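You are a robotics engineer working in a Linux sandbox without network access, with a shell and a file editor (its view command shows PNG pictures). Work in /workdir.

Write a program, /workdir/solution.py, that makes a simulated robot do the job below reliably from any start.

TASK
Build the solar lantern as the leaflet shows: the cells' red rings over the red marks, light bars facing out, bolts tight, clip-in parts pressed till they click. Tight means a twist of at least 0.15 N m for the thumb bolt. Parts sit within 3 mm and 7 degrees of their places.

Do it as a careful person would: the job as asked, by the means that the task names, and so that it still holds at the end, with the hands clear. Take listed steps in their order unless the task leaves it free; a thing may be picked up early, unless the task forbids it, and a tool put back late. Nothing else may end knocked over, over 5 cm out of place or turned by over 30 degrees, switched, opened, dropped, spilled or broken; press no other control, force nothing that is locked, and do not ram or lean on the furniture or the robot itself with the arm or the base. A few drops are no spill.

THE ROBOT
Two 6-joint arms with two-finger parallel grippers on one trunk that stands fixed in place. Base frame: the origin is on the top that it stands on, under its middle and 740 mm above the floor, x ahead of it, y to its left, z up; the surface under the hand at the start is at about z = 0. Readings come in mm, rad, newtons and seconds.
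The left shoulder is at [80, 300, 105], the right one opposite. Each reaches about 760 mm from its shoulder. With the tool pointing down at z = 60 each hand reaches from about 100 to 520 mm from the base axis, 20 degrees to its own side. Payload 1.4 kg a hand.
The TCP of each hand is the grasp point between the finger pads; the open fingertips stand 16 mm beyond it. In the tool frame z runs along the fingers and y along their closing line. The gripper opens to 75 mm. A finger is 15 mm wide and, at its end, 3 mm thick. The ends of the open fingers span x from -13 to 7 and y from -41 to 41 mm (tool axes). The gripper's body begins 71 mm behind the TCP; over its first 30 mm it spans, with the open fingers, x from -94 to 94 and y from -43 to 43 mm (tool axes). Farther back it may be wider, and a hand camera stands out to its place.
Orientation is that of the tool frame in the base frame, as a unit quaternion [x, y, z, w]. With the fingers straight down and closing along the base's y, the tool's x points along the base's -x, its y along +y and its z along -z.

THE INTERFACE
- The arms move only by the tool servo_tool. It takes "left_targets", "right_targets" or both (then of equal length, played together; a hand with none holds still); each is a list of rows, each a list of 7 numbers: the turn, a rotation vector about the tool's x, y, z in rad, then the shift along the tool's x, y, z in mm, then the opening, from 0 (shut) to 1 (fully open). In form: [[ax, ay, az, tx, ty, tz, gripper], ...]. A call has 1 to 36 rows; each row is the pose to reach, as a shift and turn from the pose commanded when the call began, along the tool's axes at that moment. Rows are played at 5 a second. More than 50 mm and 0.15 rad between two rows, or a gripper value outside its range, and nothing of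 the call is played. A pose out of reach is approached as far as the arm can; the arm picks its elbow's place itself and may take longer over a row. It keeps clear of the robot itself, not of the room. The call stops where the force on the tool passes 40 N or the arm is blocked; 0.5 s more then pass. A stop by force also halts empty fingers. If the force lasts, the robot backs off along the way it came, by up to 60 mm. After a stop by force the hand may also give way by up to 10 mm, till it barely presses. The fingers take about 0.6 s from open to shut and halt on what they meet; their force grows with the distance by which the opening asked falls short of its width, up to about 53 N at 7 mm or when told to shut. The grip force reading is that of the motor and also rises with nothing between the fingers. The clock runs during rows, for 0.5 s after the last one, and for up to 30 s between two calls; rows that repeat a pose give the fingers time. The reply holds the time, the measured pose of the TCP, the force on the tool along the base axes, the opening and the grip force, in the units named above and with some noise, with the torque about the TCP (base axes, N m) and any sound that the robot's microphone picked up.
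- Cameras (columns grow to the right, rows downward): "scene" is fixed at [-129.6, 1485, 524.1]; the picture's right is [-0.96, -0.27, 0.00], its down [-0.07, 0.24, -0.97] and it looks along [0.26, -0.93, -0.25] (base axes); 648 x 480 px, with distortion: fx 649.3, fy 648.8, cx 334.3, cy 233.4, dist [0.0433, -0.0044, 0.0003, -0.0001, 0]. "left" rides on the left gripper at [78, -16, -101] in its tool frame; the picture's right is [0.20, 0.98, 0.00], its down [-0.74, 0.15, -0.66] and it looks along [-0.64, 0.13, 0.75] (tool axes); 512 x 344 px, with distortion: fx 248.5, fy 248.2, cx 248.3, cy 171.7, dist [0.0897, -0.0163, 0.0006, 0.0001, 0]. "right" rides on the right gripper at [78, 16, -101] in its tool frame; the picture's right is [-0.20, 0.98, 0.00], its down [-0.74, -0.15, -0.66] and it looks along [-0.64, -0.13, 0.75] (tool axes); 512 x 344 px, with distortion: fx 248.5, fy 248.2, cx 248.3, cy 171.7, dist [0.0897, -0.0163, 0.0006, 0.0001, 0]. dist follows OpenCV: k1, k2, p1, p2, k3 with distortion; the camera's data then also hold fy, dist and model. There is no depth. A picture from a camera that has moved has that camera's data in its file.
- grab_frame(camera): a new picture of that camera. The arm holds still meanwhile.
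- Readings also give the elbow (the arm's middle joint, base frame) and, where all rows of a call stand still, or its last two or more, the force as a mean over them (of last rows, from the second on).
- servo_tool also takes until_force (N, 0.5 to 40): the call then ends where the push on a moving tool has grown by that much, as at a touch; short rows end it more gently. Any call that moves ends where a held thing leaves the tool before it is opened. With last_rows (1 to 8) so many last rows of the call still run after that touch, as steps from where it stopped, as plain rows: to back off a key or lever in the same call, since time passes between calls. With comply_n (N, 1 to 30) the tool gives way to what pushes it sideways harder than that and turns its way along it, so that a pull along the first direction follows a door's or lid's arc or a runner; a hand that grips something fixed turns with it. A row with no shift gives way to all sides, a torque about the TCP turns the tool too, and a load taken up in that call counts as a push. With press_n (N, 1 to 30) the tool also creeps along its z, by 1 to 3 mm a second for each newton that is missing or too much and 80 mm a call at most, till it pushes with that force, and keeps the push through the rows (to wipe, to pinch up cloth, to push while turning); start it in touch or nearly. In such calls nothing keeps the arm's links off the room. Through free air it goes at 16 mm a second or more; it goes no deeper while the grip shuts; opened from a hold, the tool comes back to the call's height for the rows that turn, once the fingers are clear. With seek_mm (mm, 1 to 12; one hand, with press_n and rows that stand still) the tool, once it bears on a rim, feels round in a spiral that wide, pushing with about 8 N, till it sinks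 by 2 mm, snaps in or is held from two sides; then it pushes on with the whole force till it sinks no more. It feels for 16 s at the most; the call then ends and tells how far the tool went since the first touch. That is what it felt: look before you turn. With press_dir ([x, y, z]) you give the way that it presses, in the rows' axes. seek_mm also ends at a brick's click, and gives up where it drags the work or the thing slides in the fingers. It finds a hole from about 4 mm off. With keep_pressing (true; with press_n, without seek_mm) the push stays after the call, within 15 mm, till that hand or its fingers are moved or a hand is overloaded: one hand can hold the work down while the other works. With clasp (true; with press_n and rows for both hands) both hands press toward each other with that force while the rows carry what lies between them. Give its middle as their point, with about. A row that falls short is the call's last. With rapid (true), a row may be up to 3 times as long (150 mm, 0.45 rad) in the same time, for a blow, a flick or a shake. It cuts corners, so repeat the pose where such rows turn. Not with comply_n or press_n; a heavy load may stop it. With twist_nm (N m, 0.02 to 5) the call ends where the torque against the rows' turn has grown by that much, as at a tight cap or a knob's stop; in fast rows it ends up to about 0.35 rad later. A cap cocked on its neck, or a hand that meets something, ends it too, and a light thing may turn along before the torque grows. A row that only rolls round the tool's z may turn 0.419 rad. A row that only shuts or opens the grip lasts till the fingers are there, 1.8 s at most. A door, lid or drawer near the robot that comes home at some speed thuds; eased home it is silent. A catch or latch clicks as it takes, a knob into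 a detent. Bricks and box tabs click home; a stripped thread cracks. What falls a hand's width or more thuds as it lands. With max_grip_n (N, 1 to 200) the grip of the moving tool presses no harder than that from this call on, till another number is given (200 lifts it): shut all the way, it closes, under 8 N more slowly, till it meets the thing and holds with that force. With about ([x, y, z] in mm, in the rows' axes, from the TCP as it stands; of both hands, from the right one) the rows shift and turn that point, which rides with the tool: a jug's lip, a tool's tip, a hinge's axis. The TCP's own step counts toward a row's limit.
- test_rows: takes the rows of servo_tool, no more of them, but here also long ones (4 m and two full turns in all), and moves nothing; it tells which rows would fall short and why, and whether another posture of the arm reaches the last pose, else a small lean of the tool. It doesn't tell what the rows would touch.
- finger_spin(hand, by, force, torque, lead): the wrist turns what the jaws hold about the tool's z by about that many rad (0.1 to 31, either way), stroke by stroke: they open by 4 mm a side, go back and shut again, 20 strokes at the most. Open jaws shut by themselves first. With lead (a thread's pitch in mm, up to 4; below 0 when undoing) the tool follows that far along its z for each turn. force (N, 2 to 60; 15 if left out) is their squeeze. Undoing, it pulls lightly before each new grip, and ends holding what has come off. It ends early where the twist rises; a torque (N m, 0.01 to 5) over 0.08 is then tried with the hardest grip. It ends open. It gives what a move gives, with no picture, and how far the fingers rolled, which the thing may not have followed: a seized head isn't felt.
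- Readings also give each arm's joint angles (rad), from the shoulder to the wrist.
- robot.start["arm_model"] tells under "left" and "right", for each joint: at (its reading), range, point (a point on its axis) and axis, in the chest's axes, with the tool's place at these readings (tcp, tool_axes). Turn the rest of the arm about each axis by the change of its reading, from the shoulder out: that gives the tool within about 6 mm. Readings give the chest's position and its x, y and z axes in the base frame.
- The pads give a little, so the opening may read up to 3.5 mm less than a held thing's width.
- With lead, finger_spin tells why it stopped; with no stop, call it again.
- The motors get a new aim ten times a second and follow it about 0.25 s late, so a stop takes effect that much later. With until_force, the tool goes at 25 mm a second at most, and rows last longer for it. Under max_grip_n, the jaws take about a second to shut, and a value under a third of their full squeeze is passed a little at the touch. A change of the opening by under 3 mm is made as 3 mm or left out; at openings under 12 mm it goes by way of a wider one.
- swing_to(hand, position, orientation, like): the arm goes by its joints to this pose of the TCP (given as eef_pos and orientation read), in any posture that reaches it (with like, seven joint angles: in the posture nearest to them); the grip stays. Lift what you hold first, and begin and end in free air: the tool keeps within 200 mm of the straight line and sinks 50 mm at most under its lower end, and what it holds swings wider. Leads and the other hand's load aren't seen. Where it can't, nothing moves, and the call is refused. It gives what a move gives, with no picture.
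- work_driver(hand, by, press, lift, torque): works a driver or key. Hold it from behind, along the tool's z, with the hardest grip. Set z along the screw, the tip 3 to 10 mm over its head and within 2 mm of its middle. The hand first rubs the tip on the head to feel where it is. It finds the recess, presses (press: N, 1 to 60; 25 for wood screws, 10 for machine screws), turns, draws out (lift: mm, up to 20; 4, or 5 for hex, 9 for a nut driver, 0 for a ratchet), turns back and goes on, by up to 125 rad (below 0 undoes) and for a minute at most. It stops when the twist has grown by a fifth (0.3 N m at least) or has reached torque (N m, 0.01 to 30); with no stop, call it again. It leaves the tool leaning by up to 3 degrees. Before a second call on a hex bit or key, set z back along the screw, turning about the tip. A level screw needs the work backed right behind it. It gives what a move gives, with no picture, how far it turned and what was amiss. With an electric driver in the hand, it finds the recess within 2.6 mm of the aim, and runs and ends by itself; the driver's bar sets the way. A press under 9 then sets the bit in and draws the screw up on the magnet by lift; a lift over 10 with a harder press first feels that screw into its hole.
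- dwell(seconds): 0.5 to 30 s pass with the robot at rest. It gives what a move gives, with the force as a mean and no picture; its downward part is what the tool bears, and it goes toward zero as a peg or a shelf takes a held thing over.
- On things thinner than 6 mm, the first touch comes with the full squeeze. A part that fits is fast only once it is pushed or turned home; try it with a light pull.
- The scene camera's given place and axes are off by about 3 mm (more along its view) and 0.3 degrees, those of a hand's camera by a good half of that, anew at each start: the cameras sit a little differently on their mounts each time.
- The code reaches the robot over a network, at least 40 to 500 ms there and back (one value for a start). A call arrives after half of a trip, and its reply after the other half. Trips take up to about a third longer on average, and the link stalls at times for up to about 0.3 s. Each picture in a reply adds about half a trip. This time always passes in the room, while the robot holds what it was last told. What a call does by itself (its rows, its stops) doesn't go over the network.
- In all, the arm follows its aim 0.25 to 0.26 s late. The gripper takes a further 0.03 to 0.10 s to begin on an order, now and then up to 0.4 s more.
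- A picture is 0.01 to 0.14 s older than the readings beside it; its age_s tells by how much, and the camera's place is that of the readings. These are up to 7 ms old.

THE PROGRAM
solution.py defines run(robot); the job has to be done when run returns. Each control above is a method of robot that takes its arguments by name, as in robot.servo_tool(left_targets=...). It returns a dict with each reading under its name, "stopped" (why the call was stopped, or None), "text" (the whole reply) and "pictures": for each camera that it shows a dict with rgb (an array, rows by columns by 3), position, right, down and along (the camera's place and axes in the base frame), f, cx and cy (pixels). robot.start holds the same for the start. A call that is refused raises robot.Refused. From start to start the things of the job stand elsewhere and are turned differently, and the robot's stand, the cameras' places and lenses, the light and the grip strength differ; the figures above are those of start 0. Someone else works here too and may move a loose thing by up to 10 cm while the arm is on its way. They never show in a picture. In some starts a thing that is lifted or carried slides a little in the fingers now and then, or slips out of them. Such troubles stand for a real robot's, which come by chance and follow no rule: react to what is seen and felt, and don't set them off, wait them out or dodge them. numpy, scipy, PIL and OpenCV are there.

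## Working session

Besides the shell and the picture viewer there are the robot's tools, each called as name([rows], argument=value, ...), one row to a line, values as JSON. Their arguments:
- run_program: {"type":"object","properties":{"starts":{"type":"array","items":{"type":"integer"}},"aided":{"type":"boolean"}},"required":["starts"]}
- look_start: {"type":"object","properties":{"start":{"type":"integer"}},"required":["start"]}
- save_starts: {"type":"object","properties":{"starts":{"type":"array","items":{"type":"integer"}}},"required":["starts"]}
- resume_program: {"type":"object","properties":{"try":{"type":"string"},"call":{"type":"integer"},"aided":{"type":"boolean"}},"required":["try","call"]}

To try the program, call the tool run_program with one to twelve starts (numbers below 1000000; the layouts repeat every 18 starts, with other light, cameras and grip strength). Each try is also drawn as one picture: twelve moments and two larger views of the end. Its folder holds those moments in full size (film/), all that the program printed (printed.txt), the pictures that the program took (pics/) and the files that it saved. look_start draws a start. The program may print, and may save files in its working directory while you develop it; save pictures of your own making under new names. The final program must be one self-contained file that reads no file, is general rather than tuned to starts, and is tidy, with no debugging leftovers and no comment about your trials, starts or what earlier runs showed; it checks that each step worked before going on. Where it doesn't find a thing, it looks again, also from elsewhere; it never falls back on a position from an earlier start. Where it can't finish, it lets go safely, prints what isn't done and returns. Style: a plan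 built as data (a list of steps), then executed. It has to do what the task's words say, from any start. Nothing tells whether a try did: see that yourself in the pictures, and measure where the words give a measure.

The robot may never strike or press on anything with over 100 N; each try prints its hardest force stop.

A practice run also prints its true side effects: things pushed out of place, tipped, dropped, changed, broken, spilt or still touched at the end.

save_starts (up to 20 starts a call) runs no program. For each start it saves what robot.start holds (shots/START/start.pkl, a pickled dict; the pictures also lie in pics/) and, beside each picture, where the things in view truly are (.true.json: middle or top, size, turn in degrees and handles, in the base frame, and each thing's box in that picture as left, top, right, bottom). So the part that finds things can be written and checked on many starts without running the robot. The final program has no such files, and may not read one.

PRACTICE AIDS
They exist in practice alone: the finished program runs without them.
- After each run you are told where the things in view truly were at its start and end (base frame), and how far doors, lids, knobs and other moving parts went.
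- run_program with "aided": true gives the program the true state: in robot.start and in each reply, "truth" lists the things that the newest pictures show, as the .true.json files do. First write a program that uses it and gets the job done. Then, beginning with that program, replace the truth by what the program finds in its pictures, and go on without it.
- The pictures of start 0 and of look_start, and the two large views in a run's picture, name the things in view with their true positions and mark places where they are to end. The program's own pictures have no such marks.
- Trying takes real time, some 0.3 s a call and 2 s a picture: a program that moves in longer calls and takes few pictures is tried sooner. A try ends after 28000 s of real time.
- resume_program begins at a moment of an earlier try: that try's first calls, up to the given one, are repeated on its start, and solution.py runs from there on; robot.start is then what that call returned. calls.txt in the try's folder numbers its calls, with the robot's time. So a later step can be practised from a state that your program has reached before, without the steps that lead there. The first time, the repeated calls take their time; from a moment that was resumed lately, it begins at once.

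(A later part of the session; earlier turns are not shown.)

```bash
cd /workdir; cat src/50_arm.py src/55_eyes.py
```

```text
# ---------------------------------------------------------------- driving an arm

FULL_OPENING = 75.0
DOWN = rot_y(180)
REAL_JOINTS = [0, 1, 3, 4, 5, 6]
STIFFNESS = np.array([80, 80, 80, 10, 10, 10]) * 1000.0  # N mm per rad
FRICTION_LAG = np.array([0.25, 0.55, 0.42, 0.35, 0.4, 0.3]) * DEG
WANDER = spread_of(0.7, 0.7, 0.7, 0.17, 0.17, 0.17)


class Setback(Exception):
    """Something went wrong that another try may put right."""


def camera_pose(data):
    left, _, right = np.linalg.svd(np.column_stack([data['right'], data['down'], data['along']]))
    return pose(left @ right, data['position'])


class Arm:
    """One arm. Its joints are springs with friction, so the aim is led past the place that is wanted."""

    def __init__(self, robot, belief, side):
        self.robot, self.side, self.sign = robot, side, -1 if side == 'left' else 1
        model = robot.start['arm_model'][side]
        self.base = shift(*model['point'][0][:2])
        self.joints = self.aim = np.array(model['at'])[REAL_JOINTS]
        sway = shift(*robot.start['chest position']) @ shift(z=-105)
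        self.mount = inv(sway @ self.read_pose(self.joints)) @ camera_pose(robot.start['pictures'][side])
        self.lens = Lens(robot.start['pictures'][side])
        self.stand = Frame(belief, None, self.base, spread_of(10, 10, 4, 0.4, 0.4, 0.01))
        self.linkage = Linkage(belief, self.stand, self.sign)
        self.hand = Frame(belief, self.linkage, np.eye(4), WANDER)
        self.camera = Frame(belief, self.hand, self.mount, spread_of(1.2, 1.2, 1.2, 0.2, 0.2, 0.2))
        self.linkage.set(self.joints)
        self.lag = np.array([FRICTION_LAG, -FRICTION_LAG])
        self.opening = self.width = self.held_width = FULL_OPENING
        self.adrift = True
        self.held = self.other = None
        self.force = np.zeros(3)
        self.clicks = 0

    def read_pose(self, joints):
        """The tool's pose as the robot itself reckons it."""
        return self.base @ link_poses(self.sign, joints)[-1]

    def links_at(self, joints):
        return [self.stand.local @ link for link in link_poses(self.sign, joints + self.linkage.bend(joints))]

    def pose_at(self, joints):
        return self.links_at(joints)[-1] @ self.hand.local

    def link_balls(self, joints):
        links = self.links_at(joints)
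        return np.concatenate([carried(links[link], [ball]) for link, *ball in LINK_BALLS], -2)

    def balls(self, joints, opening):
        return np.concatenate([self.link_balls(joints), carried(self.pose_at(joints), hand_balls(self.sign, opening))], -2)

    def joints_for(self, tools):
        true = solve_joints(self.sign, inv(self.stand.local) @ tools @ inv(self.hand.local))
        return true - self.linkage.bend(true - self.linkage.errors[:6])

    def settle(self, joints=None):
        """Tells the belief where the arm is; the farther it went, the less is known of its local error."""
        joints = self.joints if joints is None else joints
        if joints is self.linkage.settled is self.linkage.joints:
            return
        share = np.exp(-0.5 * (norm(joints - self.linkage.settled) / 0.5) ** 2)
        self.hand.local = step_of(share * twist_of(self.hand.local))
        self.hand.fade(share)
        self.hand.loosen((1 - share ** 2) * WANDER)
        self.linkage.settled = joints
        self.linkage.set(joints)

    def take_reading(self, reply):
        joints = np.array(reply[self.side + '_joint angles'])[REAL_JOINTS]
        told = pose(Rotation.from_quat(reply[self.side + '_orientation']).as_matrix(), reply[self.side + '_eef_pos'])
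        weight = 1 / np.array([0.06, 0.06, 0.06, 0.0006, 0.0006, 0.0006])
        screws = joint_screws(self.sign, joints) * weight[:, None]
        miss = twist_of(inv(self.read_pose(joints)) @ told) * weight
        self.joints = joints + np.linalg.solve(screws.T @ screws + np.eye(6) / 0.0003 ** 2, screws.T @ miss)
        self.linkage.set(self.joints)
        self.width = reply[self.side + '_gripper_width']
        self.force = np.array(reply.get(self.side + '_mean force') or reply[self.side + '_contact_force'])

    def order(self, control, **arguments):
        """Makes a call that moves this arm."""
        reply = getattr(self.robot, control)(**arguments)
        for arm in (self, self.other):
            if arm.side + '_joint angles' in reply:
                arm.take_reading(reply)
        self.clicks += bool(re.search('heard.*(snap|click)', reply['text']))
        if reply['stopped'] or re.search('out of reach|short of|fell short', reply['text']):
            for arm in (self, self.other):
                arm.aim, arm.adrift = arm.joints, True
        if self.held and (self.width < self.held_width - 4 or 'left the tool' in reply['text']):
            part, self.held = self.held, None
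            part.lose()
            raise Setback(f'the {part.kind} slipped out of the fingers')
        return reply

    def play(self, aims, opening=None, **options):
        """Commands the joints through these aims, five a second. Tells whether all were played."""
        self.opening = self.opening if opening is None else float(np.clip(opening, 0, FULL_OPENING))
        rows, last = [], self.aim
        for aim in aims:
            step = twist_of(inv(self.read_pose(last)) @ self.read_pose(aim))
            count = 1 + int(max(norm(step[:3]) / 46, norm(step[3:]) / 0.14))
            rows += list(np.linspace(last, aim, count + 1)[1:])
            last = aim
        for first in range(0, len(rows), 36):
            part = np.array(rows[first:first + 36])
            steps = [twist_of(step) for step in inv(self.read_pose(self.aim)) @ self.read_pose(part)]
            targets = [[*step[3:].tolist(), *step[:3].tolist(), self.opening / FULL_OPENING] for step in steps]
            self.aim = aim = part[-1]
            self.order('servo_tool', **{self.side + '_targets': targets}, **options)
            if self.aim is not aim:
                return False
        return True

    def anchor(self):
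        """Makes the commanded pose known again, in free air."""
        tool = self.read_pose(self.joints)
        joints = self.joints
        try:
            self.order('swing_to', hand=self.side, position=tool[:3, 3].tolist(), like=np.insert(joints, 2, 0).tolist(),
                       orientation=Rotation.from_matrix(tool[:3, :3]).as_quat().tolist())
        except self.robot.Refused:
            return
        self.aim, self.adrift = joints, False

    def led(self, path):
        """The aims that make the joints follow a path in spite of their friction."""
        aims, place, aim = [], self.joints, self.aim
        for joints in path:
            moving = np.abs(joints - place) > 0.02 * DEG
            aim = np.where(moving, joints + np.where(joints > place, *self.lag), aim)
            place = np.where(moving, joints, place)
            aims.append(aim)
        return aims

    def follow(self, path, opening=None, free=True, **options):
        """Goes through these joint readings. In free air it learns how far the joints lag."""
        travel = path[-1] - ([self.joints] + list(path))[max(0, len(path) - 4)]
        aims = self.led(path)
        done = self.play(aims + aims[-1:], opening, **options)
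        if done and free and np.abs(self.aim - self.joints).max() > 1.6 * DEG:
            dbg('adrift', (self.aim - self.joints) / DEG)
            self.adrift = True
        elif done and free:
            rows = np.array([travel > 0.5 * DEG, travel < -0.5 * DEG])
            self.lag = self.lag + 0.5 * rows * np.clip(self.aim - self.joints - self.lag, -0.5 * DEG, 0.5 * DEG)
        return done

    def joint_line(self, corners, pace=34.0):
        """Rows along straight lines in joint space, about pace mm apart and shorter at the end."""
        path = []
        for start, end in zip(corners, corners[1:]):
            tools = self.read_pose(np.linspace(start, end, 9))
            steps = np.array([twist_of(inv(a) @ b) for a, b in zip(tools, tools[1:])])
            length = 8 * max(norm(steps[:, :3]).max(), 300 * norm(steps[:, 3:]).max())
            path += list(np.linspace(start, end, 2 + int(length / pace))[1:])
        return eased(corners[0], path)

    def straight_line(self, start, end, pace):
        """Rows along a straight line between two tool poses."""
        step = twist_of(inv(start) @ end)
        count = 1 + int(max(norm(step[:3]), 300 * norm(step[3:])) / pace)
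        return list(self.joints_for(np.array([blend(start, end, (k + 1) / count) for k in range(count)])))

    def slide_to(self, tool, pace=15.0, **more):
        path = [joints for joints in self.straight_line(self.hand.pose(), tool, pace) if joint_room(joints) > -0.025]
        return bool(path) and self.follow(eased(self.joints, path), **more)

    def home_on(self, tool, within=0.7, tries=3):
        """Creeps up to a pose in free air."""
        for _ in range(tries):
            miss = self.joints_for(tool) - self.joints
            if not norm(self.hand.pose()[:3, 3] - tool[:3, 3]) > within or not np.isfinite(miss).all():
                break
            against = miss * (self.aim - self.joints) < 0
            across = np.where(miss > 0, *self.lag) * 0.8 - (self.aim - self.joints)
            step = miss + across * against * (np.abs(miss) > 0.06 * DEG)
            self.play([self.aim + 0.6 * step, self.aim + step])

    def give(self, joints, force, point):
        """How far the joints' springs must be wound up to push with a force at a point in the tool's frame."""
        push = force @ self.pose_at(joints)[:3, :3]
        return joint_screws(self.sign, joints).T @ np.r_[push, np.cross(point, push)] / STIFFNESS

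    def grip(self, opening, force=200):
        self.play([self.aim] * 4, opening, max_grip_n=force)


def eased(start, path):
    before = ([start] + path)[-2]
    return path[:-1] + [before + share * (path[-1] - before) for share in (0.7, 1.0)]
# ---------------------------------------------------------------- seeing

BENCH_AREA = np.array([(40, -520), (660, 760)])
RESTING = (0.1, 0.15, 0.15)  # doubt about the height and the two tilts of a thing that lies on the bench


def level_doubt(place, across, height, tilt, heading):
    """A covariance in a thing's own axes from deviations along and about the bench's axes."""
    back = adjoint(pose(place[:3, :3].T))
    return back @ spread_of(across, across, height, tilt, tilt, heading) @ back.T


class Thing(Frame):
    def __init__(self, belief, kind):
        super().__init__(belief, None, np.eye(4), np.zeros((6, 6)))
        self.kind, self.shape, self.looks = kind, SHAPES[kind], LOOKS[kind]
        self.known = self.built = False
        self.last_seen = None
        self.homes = []

    def middle(self):
        return apply(self.pose(), self.shape.middle)

    def lay(self, place, across, heading):
        self.put(None, place, level_doubt(place, across, 0.1, 0.12, heading))
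        self.known = True

    def lose(self):
        self.put(None, self.pose(), np.zeros((6, 6)))
        self.known = self.built = False
        self.last_seen = self.middle()


def hand_shapes(tool, width):
    return [(FINGERS[0], tool @ shift(y=-width / 2)), (FINGERS[1], tool @ shift(y=width / 2)), (RAIL, tool)]


class View:
    """A hand camera's picture, with the state of the arms."""

    def __init__(self, arm, data):
        self.arm, self.picture, self.width = arm, Picture(data), arm.width
        self.other_arm = arm.other.balls(arm.other.joints, arm.other.width)
        self.other_hand = hand_shapes(arm.other.hand.pose(), arm.other.width)
        self.joints = solve_joints(arm.sign, inv(arm.base) @ camera_pose(data) @ inv(arm.mount))
        if not norm(self.joints - arm.joints) < 0.05:
            self.joints = arm.joints
        for shape, place in hand_shapes(np.eye(4), self.width):
            self.picture.hidden |= self.picture.silhouette(shape, inv(arm.camera.local) @ place, 2)

    def camera(self):
        self.arm.settle(self.joints)
        return self.arm.camera.pose()

    def scene(self, thing, things):
        """What the camera has before it, with the given thing first."""
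        others = [(other.shape, other.pose()) for other in things if other.known and other is not thing]
        return [(thing.shape, thing.pose())] + others + hand_shapes(self.arm.hand.pose(), self.width) + self.other_hand

    def share_in_sight(self, shape, place):
        ahead = apply(inv(self.camera()) @ place, shape.skin)
        pixels = self.picture.project(ahead)
        clear = self.picture.shows(pixels, 4) & ~self.picture.at(self.picture.hidden, pixels)
        return (clear & (ahead[:, 2] > 0.5 * norm(ahead))).mean()


class Eyes:
    def __init__(self, belief, things):
        self.belief, self.things = belief, things
        self.dice = np.random.default_rng(1)

    def fit(self, view, thing, doubt=None):
        """Fits a thing near its believed place. Gives the fit and a score from 0 to 1; None if it is out of sight."""
        camera = view.camera()
        scene = view.scene(thing, self.things)
        doubt = self.belief.doubt(thing, view.arm.camera) if doubt is None else doubt
        outline = Outline(view.picture, camera, scene, 0, 3.0)
        if len(outline) < 10:
            return None, None
        twist, _ = rough_fit(outline, inv(camera) @ thing.pose(), doubt + self.slack(thing, camera, 1.5), self.dice)
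        loose = 9 * doubt + self.slack(thing, camera, 8)
        fit = fine_fit(view.picture, camera, scene, 0, thing.pose() @ step_of(twist), loose)
        if fit is None:
            return None, None
        scene[0] = thing.shape, fit.place
        shades = (1,) if thing.parent is None else (1, 0.7, 0.45)
        return fit, np.sqrt(fit.edges * likeness(view.picture, camera, scene, 0, shades))

    @staticmethod
    def slack(thing, camera, scale=1.0):
        """The least doubt that one picture leaves about a thing."""
        toward = apply(inv(thing.pose()), camera[:3, 3]) - thing.shape.middle
        span, along = norm(toward), unit(toward)
        floor = spread_of(*[0.0006 * span] * 3, *[0.1 + 0.03 * span / thing.shape.reach] * 3)
        floor[:3, :3] += np.outer(along, along) * (span * (0.002 + 0.0003 * span / thing.shape.reach)) ** 2
        centre = adjoint(shift(*thing.shape.middle))
        return scale ** 2 * centre @ floor @ centre.T

    def accept(self, view, thing, fit, shaken=None):
        """Believes in a fit. If it comes as a surprise, the thing has moved, and its doubt first grows by shaken."""
        camera = view.camera()
        information = fit.information @ np.linalg.inv(np.eye(6) + self.slack(thing, camera) @ fit.information)
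        miss = twist_of(inv(thing.pose()) @ fit.place)
        surprise = miss @ np.linalg.solve(np.eye(6) + information @ self.belief.doubt(thing, view.arm.camera), information @ miss)
        thing.surprise = surprise
        if shaken is not None and surprise > 30:
            thing.loosen(shaken)
        self.belief.learn(thing, view.arm.camera, inv(camera) @ fit.place, information)

    def observe(self, view, thing, least=0.5, shaken=None):
        """Takes in what a picture shows of a thing. Gives the score, or None if the thing is out of sight."""
        if view.share_in_sight(thing.shape, thing.pose()) < 0.15:
            return None
        fit, score = self.fit(view, thing)
        if shaken is not None and fit and score < 0.6:
            other_fit, other_score = self.fit(view, thing, self.belief.doubt(thing, view.arm.camera) + shaken)
            if other_fit and other_score > score + 0.08:
                fit, score = other_fit, other_score
        if fit and score >= least:
            self.accept(view, thing, fit, shaken)
        return score

    def seeds(self, view, thing, height):
        """Patches of a thing's telling colour that no known thing explains: (merit, view, point)."""
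        picture, camera, looks = view.picture, view.camera(), thing.looks
        mask = picture.painted(looks.paint) & ~picture.hidden
        for other in self.things:
            if other.known and other is not thing:
                mask &= ~self.covered(view, other)
        mask = cv2.morphologyEx(mask.astype(np.uint8), cv2.MORPH_CLOSE, np.ones((3, 3)))
        _, _, stats, centres = cv2.connectedComponentsWithStats(cv2.morphologyEx(mask, cv2.MORPH_OPEN, np.ones((2, 2))))
        if len(centres) < 2:
            return []
        ahead = picture.rays(centres[1:])
        rays = ahead @ camera[:3, :3].T
        span = (camera[2, 3] - height) / np.maximum(-rays[:, 2], 0.01)
        points = camera[:3, 3] + rays * span[:, None]
        areas = stats[1:, cv2.CC_STAT_AREA] * (span / picture.focal[0]) ** 2 * ahead[:, 2] ** 3
        misfit = np.abs(np.log(areas / looks.area))
        valid = (misfit < 1.3) & (span < 620) & ((points[:, :2] > BENCH_AREA[0]) & (points[:, :2] < BENCH_AREA[1])).all(1)
        seeds, own, bench = [], picture.painted(looks.paint), picture.painted('table')
        for k in np.flatnonzero(valid):
            left, top, width, depth = stats[k + 1, :4] + (-5, -5, 10, 10)
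            around = np.s_[max(top, 0):top + depth, max(left, 0):left + width]
            on_bench = bench[around].sum() / max(1, (~own[around]).sum())
            seeds.append((2 * on_bench - misfit[k] - span[k] / 300, view, points[k]))
        return seeds

    @staticmethod
    def covered(view, thing):
        mask = view.picture.silhouette(thing.shape, inv(view.camera()) @ thing.pose(), 2)
        return mask & ~view.picture.painted('yellow') if thing.kind == 'handle' else mask

    def guess(self, view, thing, rest, point):
        """Tries a thing in every heading with its telling colour at a point. Gives the best (score, fit)."""
        camera, looks = view.camera(), thing.looks
        upright = rest[2, 2] ** 2 > 0.9
        circle = 360 if not upright else 360 // looks.turns if looks.turns else 1
        trials = []
        for heading in range(0, circle, 30):
            place = rot_z(heading) @ rest
            place[:2, 3] = point[:2] - apply(place, looks.spot)[:2]
            thing.lay(place, 100, 12 if circle > 1 else 0.1)
            doubt = self.belief.doubt(thing, view.arm.camera)
            ray = unit(apply(inv(place), camera[:3, 3]) - looks.spot)
            bearing = (np.eye(3) - np.outer(ray, ray)) @ adjoint(inv(shift(*looks.spot)))[:3]
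            noise = np.eye(3) * (2 + 0.15 * thing.shape.reach) ** 2
            doubt -= doubt @ bearing.T @ np.linalg.solve(bearing @ doubt @ bearing.T + noise, bearing @ doubt)
            outline = Outline(view.picture, camera, view.scene(thing, ()), 0, 4.0)
            if len(outline) >= 8:
                twist, merit = rough_fit(outline, inv(camera) @ place, doubt, self.dice)
                trials.append((merit, place, twist, doubt))
        best = 0.0, None, None
        for _, place, twist, doubt in sorted(trials, key=lambda trial: -trial[0])[:3]:
            thing.local = place @ step_of(twist)
            fit, score = self.fit(view, thing, 0.06 * doubt)
            if fit and score > best[0] and view.share_in_sight(thing.shape, fit.place) > 0.55:
                best = score, fit, place
        thing.known = False
        return best

    def adopt(self, views, view, thing, fit, place):
        """Believes in a fit, and gives the mean score of the thing over the pictures that show it."""
        swing = yaw_of(fit.place @ inv(place))
        guess = rot_z(swing) @ place
        guess[:2, 3] = fit.place[:2, 3]
        thing.lay(guess, 60, 20)
        self.accept(view, thing, fit)
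        scores = []
        for other in views:
            span = norm(other.camera()[:3, 3] - thing.middle())
            if other is not view and span < 520 and other.share_in_sight(thing.shape, thing.pose()) > 0.6:
                scores.append(self.observe(other, thing))
        return [score for score in scores if score is not None]

    def find(self, views, thing, rests):
        """Looks for a thing in the pictures, lying on the bench in one of the given ways."""
        thing.known = False
        rests = [shift(z=thing.shape.floor(rest)) @ rest for rest in rests]
        seeds = [(*seed, rest) for rest in rests for view in views
                 for seed in self.seeds(view, thing, apply(rest, thing.looks.spot)[2])]
        best, before, tried = (0.58, None), self.belief.save(), []
        for _, view, point, rest in sorted(seeds, key=lambda seed: -seed[0]):
            if sum(norm(point - other) < 25 for other, way in tried if way is rest) >= 2:
                continue
            tried.append((point, rest))
            score, fit, place = self.guess(view, thing, rest, point)
            scores = [score] + (self.adopt(views, view, thing, fit, place) if score > 0.58 else [])
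            merit = (sum(scores) + 0.3) / (len(scores) + 0.6)
            trace_find(thing, point, scores, merit)
            if merit > best[0]:
                best = merit, self.belief.save()
            self.belief.restore(before)
            if merit > 0.7 or len(tried) >= 14 * len(rests):
                break
        if best[1]:
            self.belief.restore(best[1])
        return thing.known

    def prefer(self, views, thing, options):
        """Picks the (shape, turn) that the pictures show among look-alikes. Gives its number and its lead."""
        errors = np.zeros(len(options))
        for view in self.best_views(views, thing, 3):
            fit, score = self.fit(view, thing)
            if not fit or score < 0.4:
                continue
            picture, camera, others = view.picture, view.camera(), view.scene(thing, self.things)[1:]
            pixels = pixels_around(picture, thing.shape, inv(camera) @ fit.place, 5000)
            tints = np.array([tint(expected_colours(picture, camera, [(shape, fit.place @ way)] + others, pixels)[0])
                              for shape, way in options])
            telling = norm(tints - tints.mean(0)).max(0) > 0.07
            misses = norm(tints - picture.at(picture.tints, pixels))[:, telling]
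            errors += np.minimum(misses, 0.8).sum(1) / (telling.sum() + 10)
        order = np.argsort(errors)
        return order[0], errors[order[1]] - errors[order[0]]

    @staticmethod
    def best_views(views, thing, count):
        shares = [(view.share_in_sight(thing.shape, thing.pose()), view) for view in views]
        shares = [(norm(view.camera()[:3, 3] - thing.middle()) / share, view) for share, view in shares if share > 0.5]
        return [view for span, view in sorted(shares, key=lambda pair: pair[0])[:count] if span < 600]


def trace_find(*_):
    pass
```

```bash
cd /workdir; cat src/57_clutter.py src/60_room.py src/65_grasps.py
```

```text
# ---------------------------------------------------------------- what else stands on the bench

CELL = 8.0
GRID_LOW, GRID_SIZE = np.array([-60.0, -700.0, 0.0]), (108, 205, 42)
LEAFLET_SLOPE = 2.6


class Clutter:
    """Space is taken to be filled over every spot that no picture shows as bare bench or as part of the kit."""

    def __init__(self):
        self.notes = []
        self.distances = self.bare = None

    def note(self, view, things):
        picture, camera = view.picture, view.camera()
        kit = picture.hidden.astype(np.uint8)
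        for ball in view.other_arm:
            ahead = apply(inv(camera), ball[:3])
            if ahead[2] > 0.4 * norm(ahead):
                size = 1.1 * ball[3] * picture.focal[0] * norm(ahead) / ahead[2] ** 2
                cv2.circle(kit, tuple(picture.project(ahead).astype(int).tolist()), int(size), 1, -1)
        kit = kit > 0
        for thing in things:
            if thing.known:
                kit |= picture.silhouette(thing.shape, inv(camera) @ thing.pose(), 5)
        bench = cv2.erode(picture.painted('table').astype(np.uint8), np.ones((3, 3)))
        _, patches, stats, _ = cv2.connectedComponentsWithStats(cv2.morphologyEx(bench, cv2.MORPH_OPEN, np.ones((5, 5))))
        bench = (patches > 0) & (stats[patches, cv2.CC_STAT_AREA] > 900)
        near_bench = cv2.dilate(bench.astype(np.uint8), np.ones((7, 7))) > 0
        paper = picture.rgb.min(2) > 165
        classes = np.select([bench, kit | near_bench, paper], [1, 0, 3], 2).astype(np.uint8)
        self.notes.append((view.arm, view.joints, classes))
        self.distances = None

    def excuse(self, thing):
        """What the pictures show at the place of a thing that has now been found is no clutter."""
        for arm, joints, classes in self.notes:
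            seen = inv(arm.pose_at(joints) @ arm.camera.local) @ thing.pose()
            classes[arm.lens.silhouette(thing.shape, seen, 5) & (classes > 1)] = 0
        self.distances = None

    def sights(self, points):
        """For each point, how often it was seen against nothing known, the bench, some thing and paper."""
        counts = np.zeros((len(points), 4))
        for arm, joints, classes in self.notes:
            ahead = apply(inv(arm.pose_at(joints) @ arm.camera.local), points)
            rows = np.flatnonzero((ahead[:, 2] > 0.55 * norm(ahead)) & (norm(ahead) < 800))
            pixels = arm.lens.project(ahead[rows])
            counts[rows, arm.lens.at(classes, pixels) * arm.lens.shows(pixels)] += 1
        return counts

    def rebuild(self):
        cells = GRID_LOW + CELL * np.moveaxis(np.indices(GRID_SIZE), 0, -1)
        _, bench, other, paper = self.sights(cells[:, :, 0].reshape(-1, 3)).T.reshape(4, *GRID_SIZE[:2])
        taken = ((bench == 0) & (other + paper > 0)).astype(np.uint8)
        taken = cv2.morphologyEx(taken, cv2.MORPH_OPEN, np.ones((2, 2)), anchor=(0, 0)) & taken
        white = cv2.blur(paper * taken, (21, 15)) > 0.25 * cv2.blur((paper + other) * taken, (21, 15))
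        white &= cv2.erode(cv2.dilate(cv2.erode(taken, np.ones((15, 15))), np.ones((27, 27))), np.ones((3, 3))) > 0
        rows = np.arange(GRID_SIZE[0])[:, None]
        behind = CELL * (rows - np.maximum.accumulate(np.where(taken, -1, rows), 0))
        heights = np.where(white, LEAFLET_SLOPE * behind, 70) * taken
        filled = cells[..., 2] < heights[..., None]
        filled[filled] = self.sights(cells[filled])[:, 1] == 0
        self.distances = distance_transform_edt(~filled, CELL).astype(np.float32) - CELL / 2
        self.bare, self.heights = bench > 0, (filled * cells[..., 2]).max(2)

    def distance(self, points):
        if self.distances is None:
            self.rebuild()
        return map_coordinates(self.distances, ((points - GRID_LOW) / CELL).T, order=1, mode='nearest')

    def is_bare(self, points):
        """Whether the bench has been seen under each point."""
        self.distance(points[:1])
        return map_coordinates(self.bare * 1.0, ((points - GRID_LOW)[:, :2] / CELL).T, order=0) > 0
# ---------------------------------------------------------------- room to move

FAR = 20.0
TRUNK = np.array([(0, 0, z, 58) for z in range(0, 500, 40)], float)
STAND_BALLS = sum(link < 1 for link, *_ in LINK_BALLS)
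UPPER_BALLS = sum(link < 2 for link, *_ in LINK_BALLS)


def ball_gaps(some, others):
    """The least gap between two sets of balls."""
    a, b = some[..., :3], others[..., :3]
    squares = (a ** 2).sum(-1)[..., None] + (b ** 2).sum(-1)[..., None, :] - 2 * a @ np.swapaxes(b, -1, -2)
    return (np.sqrt(np.maximum(squares, 0)) - some[..., 3:] - others[..., None, :, 3]).min((-1, -2))


def skin_balls(shape, place):
    return np.c_[apply(place, shape.skin), np.zeros(len(shape.skin))]


class Room:
    """The bench, the clutter and a list of (shape, pose); it tells how far an arm is from them, up to FAR."""

    def __init__(self, clutter, scene):
        self.clutter, self.scene = clutter, scene
        self.hazards = []

    def gaps(self, balls, floor=True):
        points, radii = balls[..., :3].reshape(-1, 3), balls[..., 3].ravel()
        gaps = np.minimum(points[:, 2] - radii if floor else FAR + 0 * radii, FAR)
        if self.clutter:
            gaps = np.minimum(gaps, self.clutter.distance(points) - radii)
        low, high = (points - radii[:, None]).min(0) - FAR, (points + radii[:, None]).max(0) + FAR
        for shape, place in self.scene + self.hazards:
            middle = apply(place, shape.middle)
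            if (middle + shape.reach < low).any() or (middle - shape.reach > high).any():
                continue
            local = apply(inv(place), points)
            over = np.maximum(np.maximum(shape.low - local, local - shape.high), 0)
            rows = np.flatnonzero(np.einsum('pk,pk->p', over, over) < np.maximum(gaps + radii, 1e-3) ** 2)
            if len(rows):
                gaps[rows] = np.minimum(gaps[rows], shape.distance(local[rows]) - radii[rows])
        return gaps.reshape(balls.shape[:-1]).min(-1)

    def arm_gaps(self, arm, joints, opening, load=None):
        """For rows of joint readings; the load is a set of balls in the tool's frame."""
        hand = hand_balls(arm.sign, opening)
        if load is not None:
            hand = np.concatenate([hand, np.broadcast_to(load, hand.shape[:-2] + load.shape)], -2)
        links, hand = arm.link_balls(joints), carried(arm.pose_at(joints), hand)
        moving = np.concatenate([links[:, UPPER_BALLS - 2:], hand], 1)
        own = np.minimum(ball_gaps(hand[:, ::-3], links[:, :UPPER_BALLS]), ball_gaps(moving[:, ::-3], TRUNK))
        return np.minimum(self.gaps(moving), own - 10)


def arms_apart(arm, joints, opening, load=None):
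    """How far an arm would be from the other one, as that stands now."""
    def coarse(each, balls, extra):
        fingers = len(LINK_BALLS) + 2 * len(FINGER_BALLS)
        rows = np.r_[:len(LINK_BALLS), len(LINK_BALLS):fingers:5, fingers:balls.shape[-2]]
        return balls[..., rows, :] if extra is None else np.concatenate([balls[..., rows, :], extra], -2)

    other = arm.other
    own = coarse(arm, arm.balls(joints, opening), None if load is None else carried(arm.pose_at(joints), load[::4]))
    held = skin_balls(other.held.shape, other.held.pose())[::4] if other.held else None
    return ball_gaps(own, coarse(other, other.balls(other.joints, other.width), held))


SWEEP = np.array([450, 500, 380, 300, 240, 130])  # about how far the hand's parts go for a rad of each joint


def posture(arm, swivel, radius, height, lean, roll):
    return arm.joints_for(arm.base @ rot_z(swivel) @ shift(radius, 0, height) @ rot_y(-lean) @ rot_z(roll) @ DOWN)


def waypoints(arm, start, end):
    """Postures by way of which an arm may get round things: its two ends raised, and high ones between."""
    points = []
    for joints in (start, end):
        tool = arm.pose_at(joints)
        points += [joints - (0, 0.1 * k, 0.04 * k, 0, 0, 0) for k in (1, 2, 4)]
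        points += [arm.joints_for(shift(z=rise) @ tool) for rise in (30, 70)]
        points += [arm.joints_for(tool @ shift(z=-back)) for back in (30, 70)]
        for radius, height, lean in ((230, 170, 10), (260, 240, 30), (330, 320, 50)):
            high = posture(arm, arm.sign * joints[0] / DEG, radius, height, lean, 0)
            points += [np.r_[joints[0], high[1:5], other[5]] for other in (start, end)]
    points += [(start + end) / 2 - (0, 0.15 * k, 0.05 * k, 0, 0, 0) for k in (1, 2, 3)]
    return [joints for joints in points if joint_room(joints) > 0]


def find_route(room, arm, end, opening, load=None):
    """Corners in joint space from where an arm is to the end, clear of all; None if there are none."""
    def gaps(rows):
        return np.minimum(room.arm_gaps(arm, rows, opening, load), arms_apart(arm, rows, opening, load) - 25)

    nodes = np.array([arm.joints, end] + waypoints(arm, arm.joints, end))
    at_nodes = gaps(nodes)
    if arms_apart(arm, nodes[1:2], opening, load)[0] < min(30, arms_apart(arm, nodes[:1], opening, load)[0] - 1):
        return None
    lengths = norm((nodes[:, None] - nodes) * SWEEP)
    for margin in (16.0, 9.0, 4.0):
        costs = lengths + 60
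        blocked = np.r_[False, False, at_nodes[2:] < np.minimum(margin, at_nodes[:2].min() + 0.1 * lengths[2:, :2].min(1))]
        costs[blocked] = costs[:, blocked] = np.inf
        clear = set()
        for _ in range(70):
            before = dijkstra(costs, indices=0, return_predecessors=True)[1]
            if before[1] < 0:
                break
            chain = [1]
            while chain[0]:
                chain.insert(0, before[chain[0]])
            for a, b in zip(chain, chain[1:]):
                if (a, b) in clear:
                    continue
                rows = np.linspace(nodes[a], nodes[b], 3 + int(lengths[a, b] / 18))
                allowed = at_nodes[:2] - 2 + 0.1 * norm((rows[:, None] - nodes[:2]) * SWEEP)
                if (gaps(rows) < np.minimum(allowed.min(1), margin)).any():
                    costs[a, b] = costs[b, a] = np.inf
                    break
                clear.add((a, b))
            else:
                return list(nodes[chain])
    return None


@functools.cache
def some_postures(sign):
    """A fixed cloud of joint readings with the hand looking down or outward."""
    swivel, radius, height, lean, side, roll = np.random.default_rng(0).uniform(
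        (-110, 110, 50, -15, -35, -112), (110, 560, 400, 85, 35, 112), (90000, 6)).T
    tools = spin(2, swivel * DEG) @ spin(1, -lean * DEG) @ spin(0, side * DEG) @ spin(2, roll * DEG) @ DOWN
    tools[:, :3, 3] = np.c_[radius * np.cos(swivel * DEG), radius * np.sin(swivel * DEG), height]
    joints = solve_joints(sign, tools)
    return joints[joint_room(joints) > 0.03]


def viewpoints(room, arm, points, span=190, pitch=40, unlike=()):
    """Joint readings from which an arm's camera sees some points well, the best first.

    It should look down on them by about pitch degrees, and from another side than the cameras that are unlike."""
    joints = some_postures(arm.sign)
    middle = points.mean(0)
    joints = joints[np.abs(wrap(arm.sign * joints[:, 0] / DEG - yaw_of(pose(np.outer(middle - arm.base[:3, 3], EX))))) < 70]
    cameras = arm.pose_at(joints) @ arm.camera.local
    ahead = (middle - cameras[:, None, :3, 3]) @ cameras[:, :3, :3]
    rows = np.flatnonzero((ahead[:, 0, 2] > 0.75 * norm(ahead[:, 0])) & (norm(ahead[:, 0]) < 2.4 * span))
    joints, eyes = joints[rows], cameras[rows, :3, 3]
    ahead = (points - eyes[:, None]) @ cameras[rows, :3, :3]
    x, y = np.moveaxis(ahead[..., :2] / np.maximum(ahead[..., 2:], 1), -1, 0)
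    shown = (np.abs(x) < 0.88) & (np.abs(y) < 0.6) & (np.abs(x) > 0.55 * (y + 0.24))
    toward = unit(eyes - middle)
    costs = (6 * (1 - shown.mean(1)) + 2 * (x ** 2 + y ** 2).mean(1) + 3 * np.abs(np.log(norm(eyes - middle) / span))
             + ((np.arcsin(toward[:, 2]) / DEG - pitch) / 22) ** 2 + norm((joints - arm.joints) * SWEEP) / 900)
    for eye in unlike:
        costs += 3 * (toward @ unit(eye - middle)) ** 4
    rows = np.argsort(costs)[:400]
    for batch in np.array_split(rows, 4) if len(rows) > 4 else ():
        batch = batch[(room.arm_gaps(arm, joints[batch], arm.opening) > 17)
                      & (arms_apart(arm, joints[batch], arm.opening) > 60)][:40]
        others = arm.other.balls(arm.other.joints, arm.other.width)
        for k in batch:
            rays, ranges = unit(points - eyes[k]), norm(points - eyes[k])
            along = np.clip(rays @ (others[:, :3] - eyes[k]).T, 0, ranges[:, None])
            hidden = (norm(eyes[k] + along[..., None] * rays[:, None] - others[:, :3]) < others[:, 3]).any(1)
            hidden |= trace(room.scene, eyes[k], rays)[0] < ranges - 12
            costs[k] += 6 * (hidden & shown[k]).mean()
        yield from joints[batch[np.argsort(costs[batch])][:4]]
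# ---------------------------------------------------------------- where and how a part is gripped

Pinch = namedtuple('Pinch', 'at axis width cost', defaults=(0.0,))
PINCHES = {
    'foot': [Pinch((x, 0, 7), EY, 56, abs(x) / 20) for x in (-30, 0, 30)],
    'cell': [Pinch((0, 0, 3.5), EX, 65), Pinch((0, 0, 0), EY, 18.4, 2)],
    'board': [Pinch((0, 0, 6), EX, 13), Pinch((0, 0, 6), EY, 13, 0.5)],
    'deck': [Pinch((x, 0, 11), EY, 56, abs(x) / 12) for x in (-25, 0, 25)],
    'stopper': [Pinch((0, 0, 10), EY, 20), Pinch((0, 0, 10), EX, 12)],
    'knob': [Pinch((0, 0, 9), EY, 15.4)],
    'core': [Pinch((0, 0, z), EY, 29.4) for z in (20, 29)],
    'bar': [Pinch((0, 0, z), axis, width, (47 - z) / 25) for z in (30, 39, 47) for axis, width in ((EX, 12), (EY, 3))],
    'globe': [Pinch((0, 0, z), EY, 49.2) for z in (42, 60)],
    'disc': [Pinch((0, 0, 13), EY, 49)],
    'pillar': [Pinch((0, 0, z), EY, 14) for z in (45, 60, 75)],
    'roof': [Pinch((x, 0, 8), EY, 56, abs(x) / 12) for x in (-25, 0, 25)],
    'bolt': [Pinch((0, 0, 134), EY, 21.3)] + [Pinch((0, 0, z), EY, 4.9, 1.5) for z in (60, 85, 110)],
    'panel': [Pinch((0, 0, 2), EY, 44), Pinch((0, 0, 2), EX, 66, 1)],
    'handle': [Pinch((0, 0, 35), EZ, 9.5), Pinch((0, 0, 35), EY, 12.2)]
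              + [Pinch((x, 0, 18), EX, 11.4, 2) for x in (-41.5, 41.5)],
}
PAD = np.array([(x, 0, z) for z in np.arange(-12.5, TIP, 1.5) for x in np.arange(-19, 7, 1.5)
                if x > np.interp(-z, -FINGER[:, 0], FINGER[:, 1])])
Grasps = namedtuple('Grasps', 'tool at width back cost')
Option = namedtuple('Option', 'cost tool opening extra')
Move = namedtuple('Move', 'cost arm hold width back pick place')


def twins_of(kind):
    """The turns that leave a part as it is."""
    return spin(2, np.arange(0, 360, 360 / (LOOKS[kind].turns or 24)) * DEG)


@functools.cache
def grasps_of(kind):
    """Tool poses in a part's frame. Each has the place and width of its grip, and how far to back off to be clear."""
    shape, found = SHAPES[kind], []
    hands = {pinch.width: hand_balls(1, pinch.width + 4) for pinch in PINCHES[kind]}
    for pinch, angle, reach in itertools.product(PINCHES[kind], range(0, 360, 6), (1.5, 3, 5, 9, 15)):
        across = EZ if pinch.axis[2] == 0 else EY
        along = -turn(pinch.axis * angle * DEG) @ across
        for way in (1, -1) if LOOKS[kind].turns % 2 else (1,):
            tool = pose(np.c_[np.cross(way * pinch.axis, along), way * pinch.axis, along], pinch.at - along * (TIP - reach))
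            balls = carried(tool, hands[pinch.width])
            if (shape.distance(balls[:, :3]) - balls[:, 3] < np.where(balls[:, 3] > 15, 2, 0.5)).any():
                continue
            sides = [shape.distance(apply(tool, PAD + side * EY * (pinch.width / 2 - 0.7))) < 0 for side in (-1, 1)]
            touched = PAD[sides[0] & sides[1]]
            if len(touched) < 6:
                continue
            local = apply(inv(tool), shape.skin)
            between = local[(np.abs(local[:, 1]) < pinch.width / 2 + 8) & (np.abs(local[:, 0] + 5) < 22), 2]
            back = TIP + 14 - max(np.r_[between, TIP - reach].min(), -35)
            cost = pinch.cost + 9 / np.sqrt(touched.var(0).sum()) + 1.5 / min(reach, 7) + 0.5 * (1 + along[2])
            found.append((tool, pinch.at, pinch.width, back, cost))
    return Grasps(*map(np.array, zip(*found)))


def reach_costs(arm, *stages):
    """The cost of an arm's passing through tool poses; infinite where it cannot."""
    room = np.min([joint_room(arm.joints_for(tools)) for tools in np.broadcast_arrays(*stages)], 0)
    return np.where(room > 0.005, 0.03 / (np.abs(room) + 0.012), np.inf)


def gap_costs(gaps, least):
    return np.where(gaps > least, 2.5 / (np.maximum(gaps - least, 0) + 1), np.inf)


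def raised(tools, heights):
    out = tools + np.zeros(np.shape(heights) + (1, 1))
    out[..., 2, 3] += heights
    return out


def backed(tools, lengths):
    out = tools.copy()
    out[..., :3, 3] -= tools[..., :3, 2] * np.asarray(lengths)[..., None]
    return out


class Pick:
    """The ways of taking a part from where it lies. Extra is the skew of the fingers against its faces."""

    def __init__(self, room, kind, place, lift):
        self.room, self.lift = Room(room.clutter, room.scene + [(SHAPES[kind], place)]), lift
        self.without = room
        self.twins = place @ twins_of(kind)
        self.extras = np.array([0, 8, -8, 16, -16] if LOOKS[kind].turns else [0])

    def survey(self, arm, grasps):
        """Tool poses and their costs without regard to collisions, by grasp, twin and extra."""
        pivots = np.array([shift(*apply(inv(tool), at)) for tool, at in zip(grasps.tool, grasps.at)])[:, None]
        skewed = grasps.tool[:, None] @ pivots @ spin(0, self.extras * DEG) @ np.linalg.inv(pivots)
        tools = self.twins[:, None] @ skewed[:, None]
        costs = np.full(tools.shape[:3], np.inf)
        rows = (tools[..., 2, 2] < 0.2) & (tools[..., 2, 3] > 3)
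        backs = np.broadcast_to(grasps.back[:, None, None], rows.shape)[rows]
        costs[rows] = reach_costs(arm, tools[rows], backed(tools[rows], backs), raised(tools[rows], self.lift))
        return tools, costs + np.abs(self.extras) / 3 + (1 + tools[..., 2, 2])

    def check(self, arm, tools, widths, backs, _):
        """The costs of collisions and the openings to use."""
        costs, openings = np.full(len(tools), np.inf), widths.copy()
        for slack, price in ((18, 0), (11, 0.5), (6, 2)):
            rows = np.flatnonzero(costs > price + 0.8)
            wide = np.minimum(widths[rows] + slack, FULL_OPENING)
            trial = price + gap_costs(self.room.arm_gaps(arm, arm.joints_for(tools[rows]), wide), 0.8) if len(rows) else 0
            better = trial < costs[rows]
            costs[rows], openings[rows] = np.minimum(trial, costs[rows]), np.where(better, wide, openings[rows])
        for share in (0.5, 1):
            for room, stage, wide in ((self.room, backed(tools, share * backs), openings),
                                      (self.without, raised(tools, share * self.lift), widths)):
                rows = np.flatnonzero(np.isfinite(costs))
                if len(rows):
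                    costs[rows] += 0.4 * gap_costs(room.arm_gaps(arm, arm.joints_for(stage[rows]), wide[rows]), 0.8)
        return costs, openings


class Place:
    """The ways of lowering a part to one of some goals. Extra is the height over the goal at which it is let go."""

    def __init__(self, room, kind, goals, hover, drop):
        self.room, self.hover, self.kind = room, hover, kind
        self.twins = (np.array(goals)[:, None] @ twins_of(kind)).reshape(-1, 4, 4)
        self.extras = np.unique(np.linspace(0, drop, 4))

    def survey(self, arm, grasps):
        seated = self.twins @ grasps.tool[:, None]
        tools = raised(seated[:, :, None], self.extras)
        costs = np.full(tools.shape[:3], np.inf)
        rows = (seated[..., 2, 2] < 0.2) & (seated[..., 2, 3] > -self.extras[-1])
        backs = np.broadcast_to(grasps.back[:, None], rows.shape)[rows]
        lowest = tools[rows][:, len(self.extras) // 2]
        costs[rows] = reach_costs(arm, raised(seated[rows], self.hover), lowest, backed(lowest, backs))[:, None]
        return tools, costs + 2 * self.extras / max(self.extras[-1], 1) + 2 * (1 + tools[..., 2, 2])

    def check(self, arm, tools, widths, backs, extras):
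        costs, openings = np.full(len(tools), np.inf), widths.copy()
        widest = np.maximum(widths, 22 * (self.kind == 'bolt'))
        for slack, price in ((12, 0), (6, 0.5), (3.5, 1.5)):
            rows = np.flatnonzero(costs > price + 0.8)
            wide = np.minimum(widest[rows] + slack, FULL_OPENING)
            trial = price + gap_costs(self.room.arm_gaps(arm, arm.joints_for(tools[rows]), wide), 0.5) if len(rows) else 0
            better = trial < costs[rows]
            costs[rows], openings[rows] = np.minimum(trial, costs[rows]), np.where(better, wide, openings[rows])
        rows = np.flatnonzero(np.isfinite(costs))
        if len(rows):
            gaps = self.room.arm_gaps(arm, arm.joints_for(tools[rows]), np.maximum(widths[rows] - 2, 0))
            costs[rows] += 1.2 * np.maximum(2.5 - gaps, 0)
        for share in (0.5, 1):
            for stage, wide in ((backed(tools, share * backs), openings), (raised(tools, share * (self.hover - extras)), widths)):
                rows = np.flatnonzero(np.isfinite(costs))
                if len(rows):
                    joints = np.nan_to_num(arm.joints_for(stage[rows]))
                    costs[rows] += 0.4 * gap_costs(self.room.arm_gaps(arm, joints, wide[rows]), 0.5)
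        return costs, openings


def best_options(end, arm, grasps, rows, tools, costs, most=12):
    """For each of some grasps, its best way at one end of a move."""
    flat = costs[rows].reshape(len(rows), -1)
    chosen = [(k, column) for k, line in enumerate(flat)
              for column in spread_over(np.argsort(line)[:np.isfinite(line).sum()], most)]
    which, columns = np.array(chosen).T
    tools = tools[rows].reshape(len(rows), -1, 4, 4)[which, columns]
    extras = end.extras[columns % len(end.extras)]
    more, openings = end.check(arm, tools, grasps.width[rows][which], grasps.back[rows][which], extras)
    options = [Option(*values) for values in zip(flat[which, columns] + more, tools, openings, extras)]
    return [min((option for option, owner in zip(options, which) if owner == k), key=lambda option: option.cost)
            for k in range(len(rows))]


def spread_over(values, most):
    return values[np.unique(np.linspace(0, len(values) - 1, most).astype(int))]


def some_grasps(kind, most=800):
    grasps = grasps_of(kind)
    rows = np.random.default_rng(0).permutation(len(grasps.cost))[:most]
    return Grasps(*[column[rows] for column in grasps])


def end_costs(end, arm, grasps):
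    """The cost of each grasp at one end of a move."""
    tools, costs = end.survey(arm, grasps)
    totals = costs.min((1, 2))
    rows = np.flatnonzero(np.isfinite(totals))
    if len(rows):
        totals[rows] = [option.cost for option in best_options(end, arm, grasps, rows, tools, costs, 4)]
    return totals


def spot_costs(arm, kind, grasps, costs, spots, seat, scene, hover, drop=0):
    """For each spot, the least cost of a grasp on a part that sits in a scene there. The grasps have their own costs."""
    twins = twins_of(kind)[::1 if LOOKS[kind].turns else 3]
    local = raised(seat @ twins @ grasps.tool[:, None], drop)
    which, twin = np.nonzero(np.isfinite(costs)[:, None] & (local[..., 2, 2] < 0.2))
    if not len(which):
        return np.full(len(spots), np.inf)
    local = local[which, twin]
    gaps = Room(None, scene).gaps(carried(local, hand_balls(arm.sign, grasps.width[which] + 5)))
    costs = costs[which] + gap_costs(gaps, 0.5) + 2 * (1 + local[:, 2, 2])
    rows = np.argsort(costs)[:np.isfinite(costs).sum()]
    rows = np.r_[rows[:25], spread_over(rows[25:], 75)] if len(rows) > 100 else rows
    tools = spots[:, None] @ local[rows]
    reach = reach_costs(arm, tools, raised(tools, hover - drop), backed(tools, grasps.back[which[rows]]))
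    return (costs[rows] + reach).min(1, initial=np.inf)


def plan_move(arms, grasps, pick, place, limit=np.inf):
    """The cheapest way for an arm to take a part and to put it down; either end may be None."""
    best = None
    for arm in arms:
        surveys = [end and end.survey(arm, grasps) for end in (pick, place)]
        bounds = grasps.cost + sum(survey[1].min((1, 2)) + 0.5 for survey in surveys if survey)
        order = np.argsort(bounds)
        for first in range(0, len(order), 16):
            rows = order[first:first + 16]
            rows = rows[bounds[rows] < limit - 0.3]
            if not len(rows):
                break
            totals, ends = grasps.cost[rows], []
            for end, survey in zip((pick, place), surveys):
                options = np.full(len(rows), None)
                open_rows = np.flatnonzero(totals < limit)
                if end and len(open_rows):
                    for k, option in zip(open_rows, best_options(end, arm, grasps, rows[open_rows], *survey)):
                        options[k] = option
                        totals[k] += option.cost
                ends.append(options)
            k = np.argmin(totals)
            if totals[k] < limit:
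                limit, row = totals[k], rows[k]
                best = Move(limit, arm, grasps.tool[row], grasps.width[row], grasps.back[row], ends[0][k], ends[1][k])
    return best


def plan_poke(room, arm, point):
    """The best tool pose for pressing down on a point with the shut fingers: cost, arm, pose and the touching spot."""
    heading, lean, side = np.meshgrid(np.arange(0, 360, 15), np.arange(-60, 61, 10), (0, 12, -12, 24, -24))
    tools = (spin(2, heading * DEG) @ spin(1, lean * DEG) @ spin(0, side * DEG) @ DOWN).reshape(-1, 4, 4)
    tips = np.c_[0.5 - 5.5 * np.tanh(12 * tools[:, 2, 0]), -2.6 * np.tanh(12 * tools[:, 2, 1]), np.full(len(tools), TIP)]
    tools[:, :3, 3] = point - np.einsum('nij,nj->ni', tools[:, :3, :3], tips)
    costs = reach_costs(arm, tools, raised(tools, 14)) + 8 * (1 + tools[:, 2, 2]) + np.abs(side.ravel()) / 12
    rows = np.argsort(costs)[:min(150, np.isfinite(costs).sum())]
    if not len(rows):
        return np.inf, arm, DOWN, None
    costs = costs[rows] + gap_costs(room.arm_gaps(arm, arm.joints_for(raised(tools[rows], 6)), 0.0), 3)
    best = rows[np.argmin(costs)]
    return costs.min(), arm, tools[best], tips[best]
```

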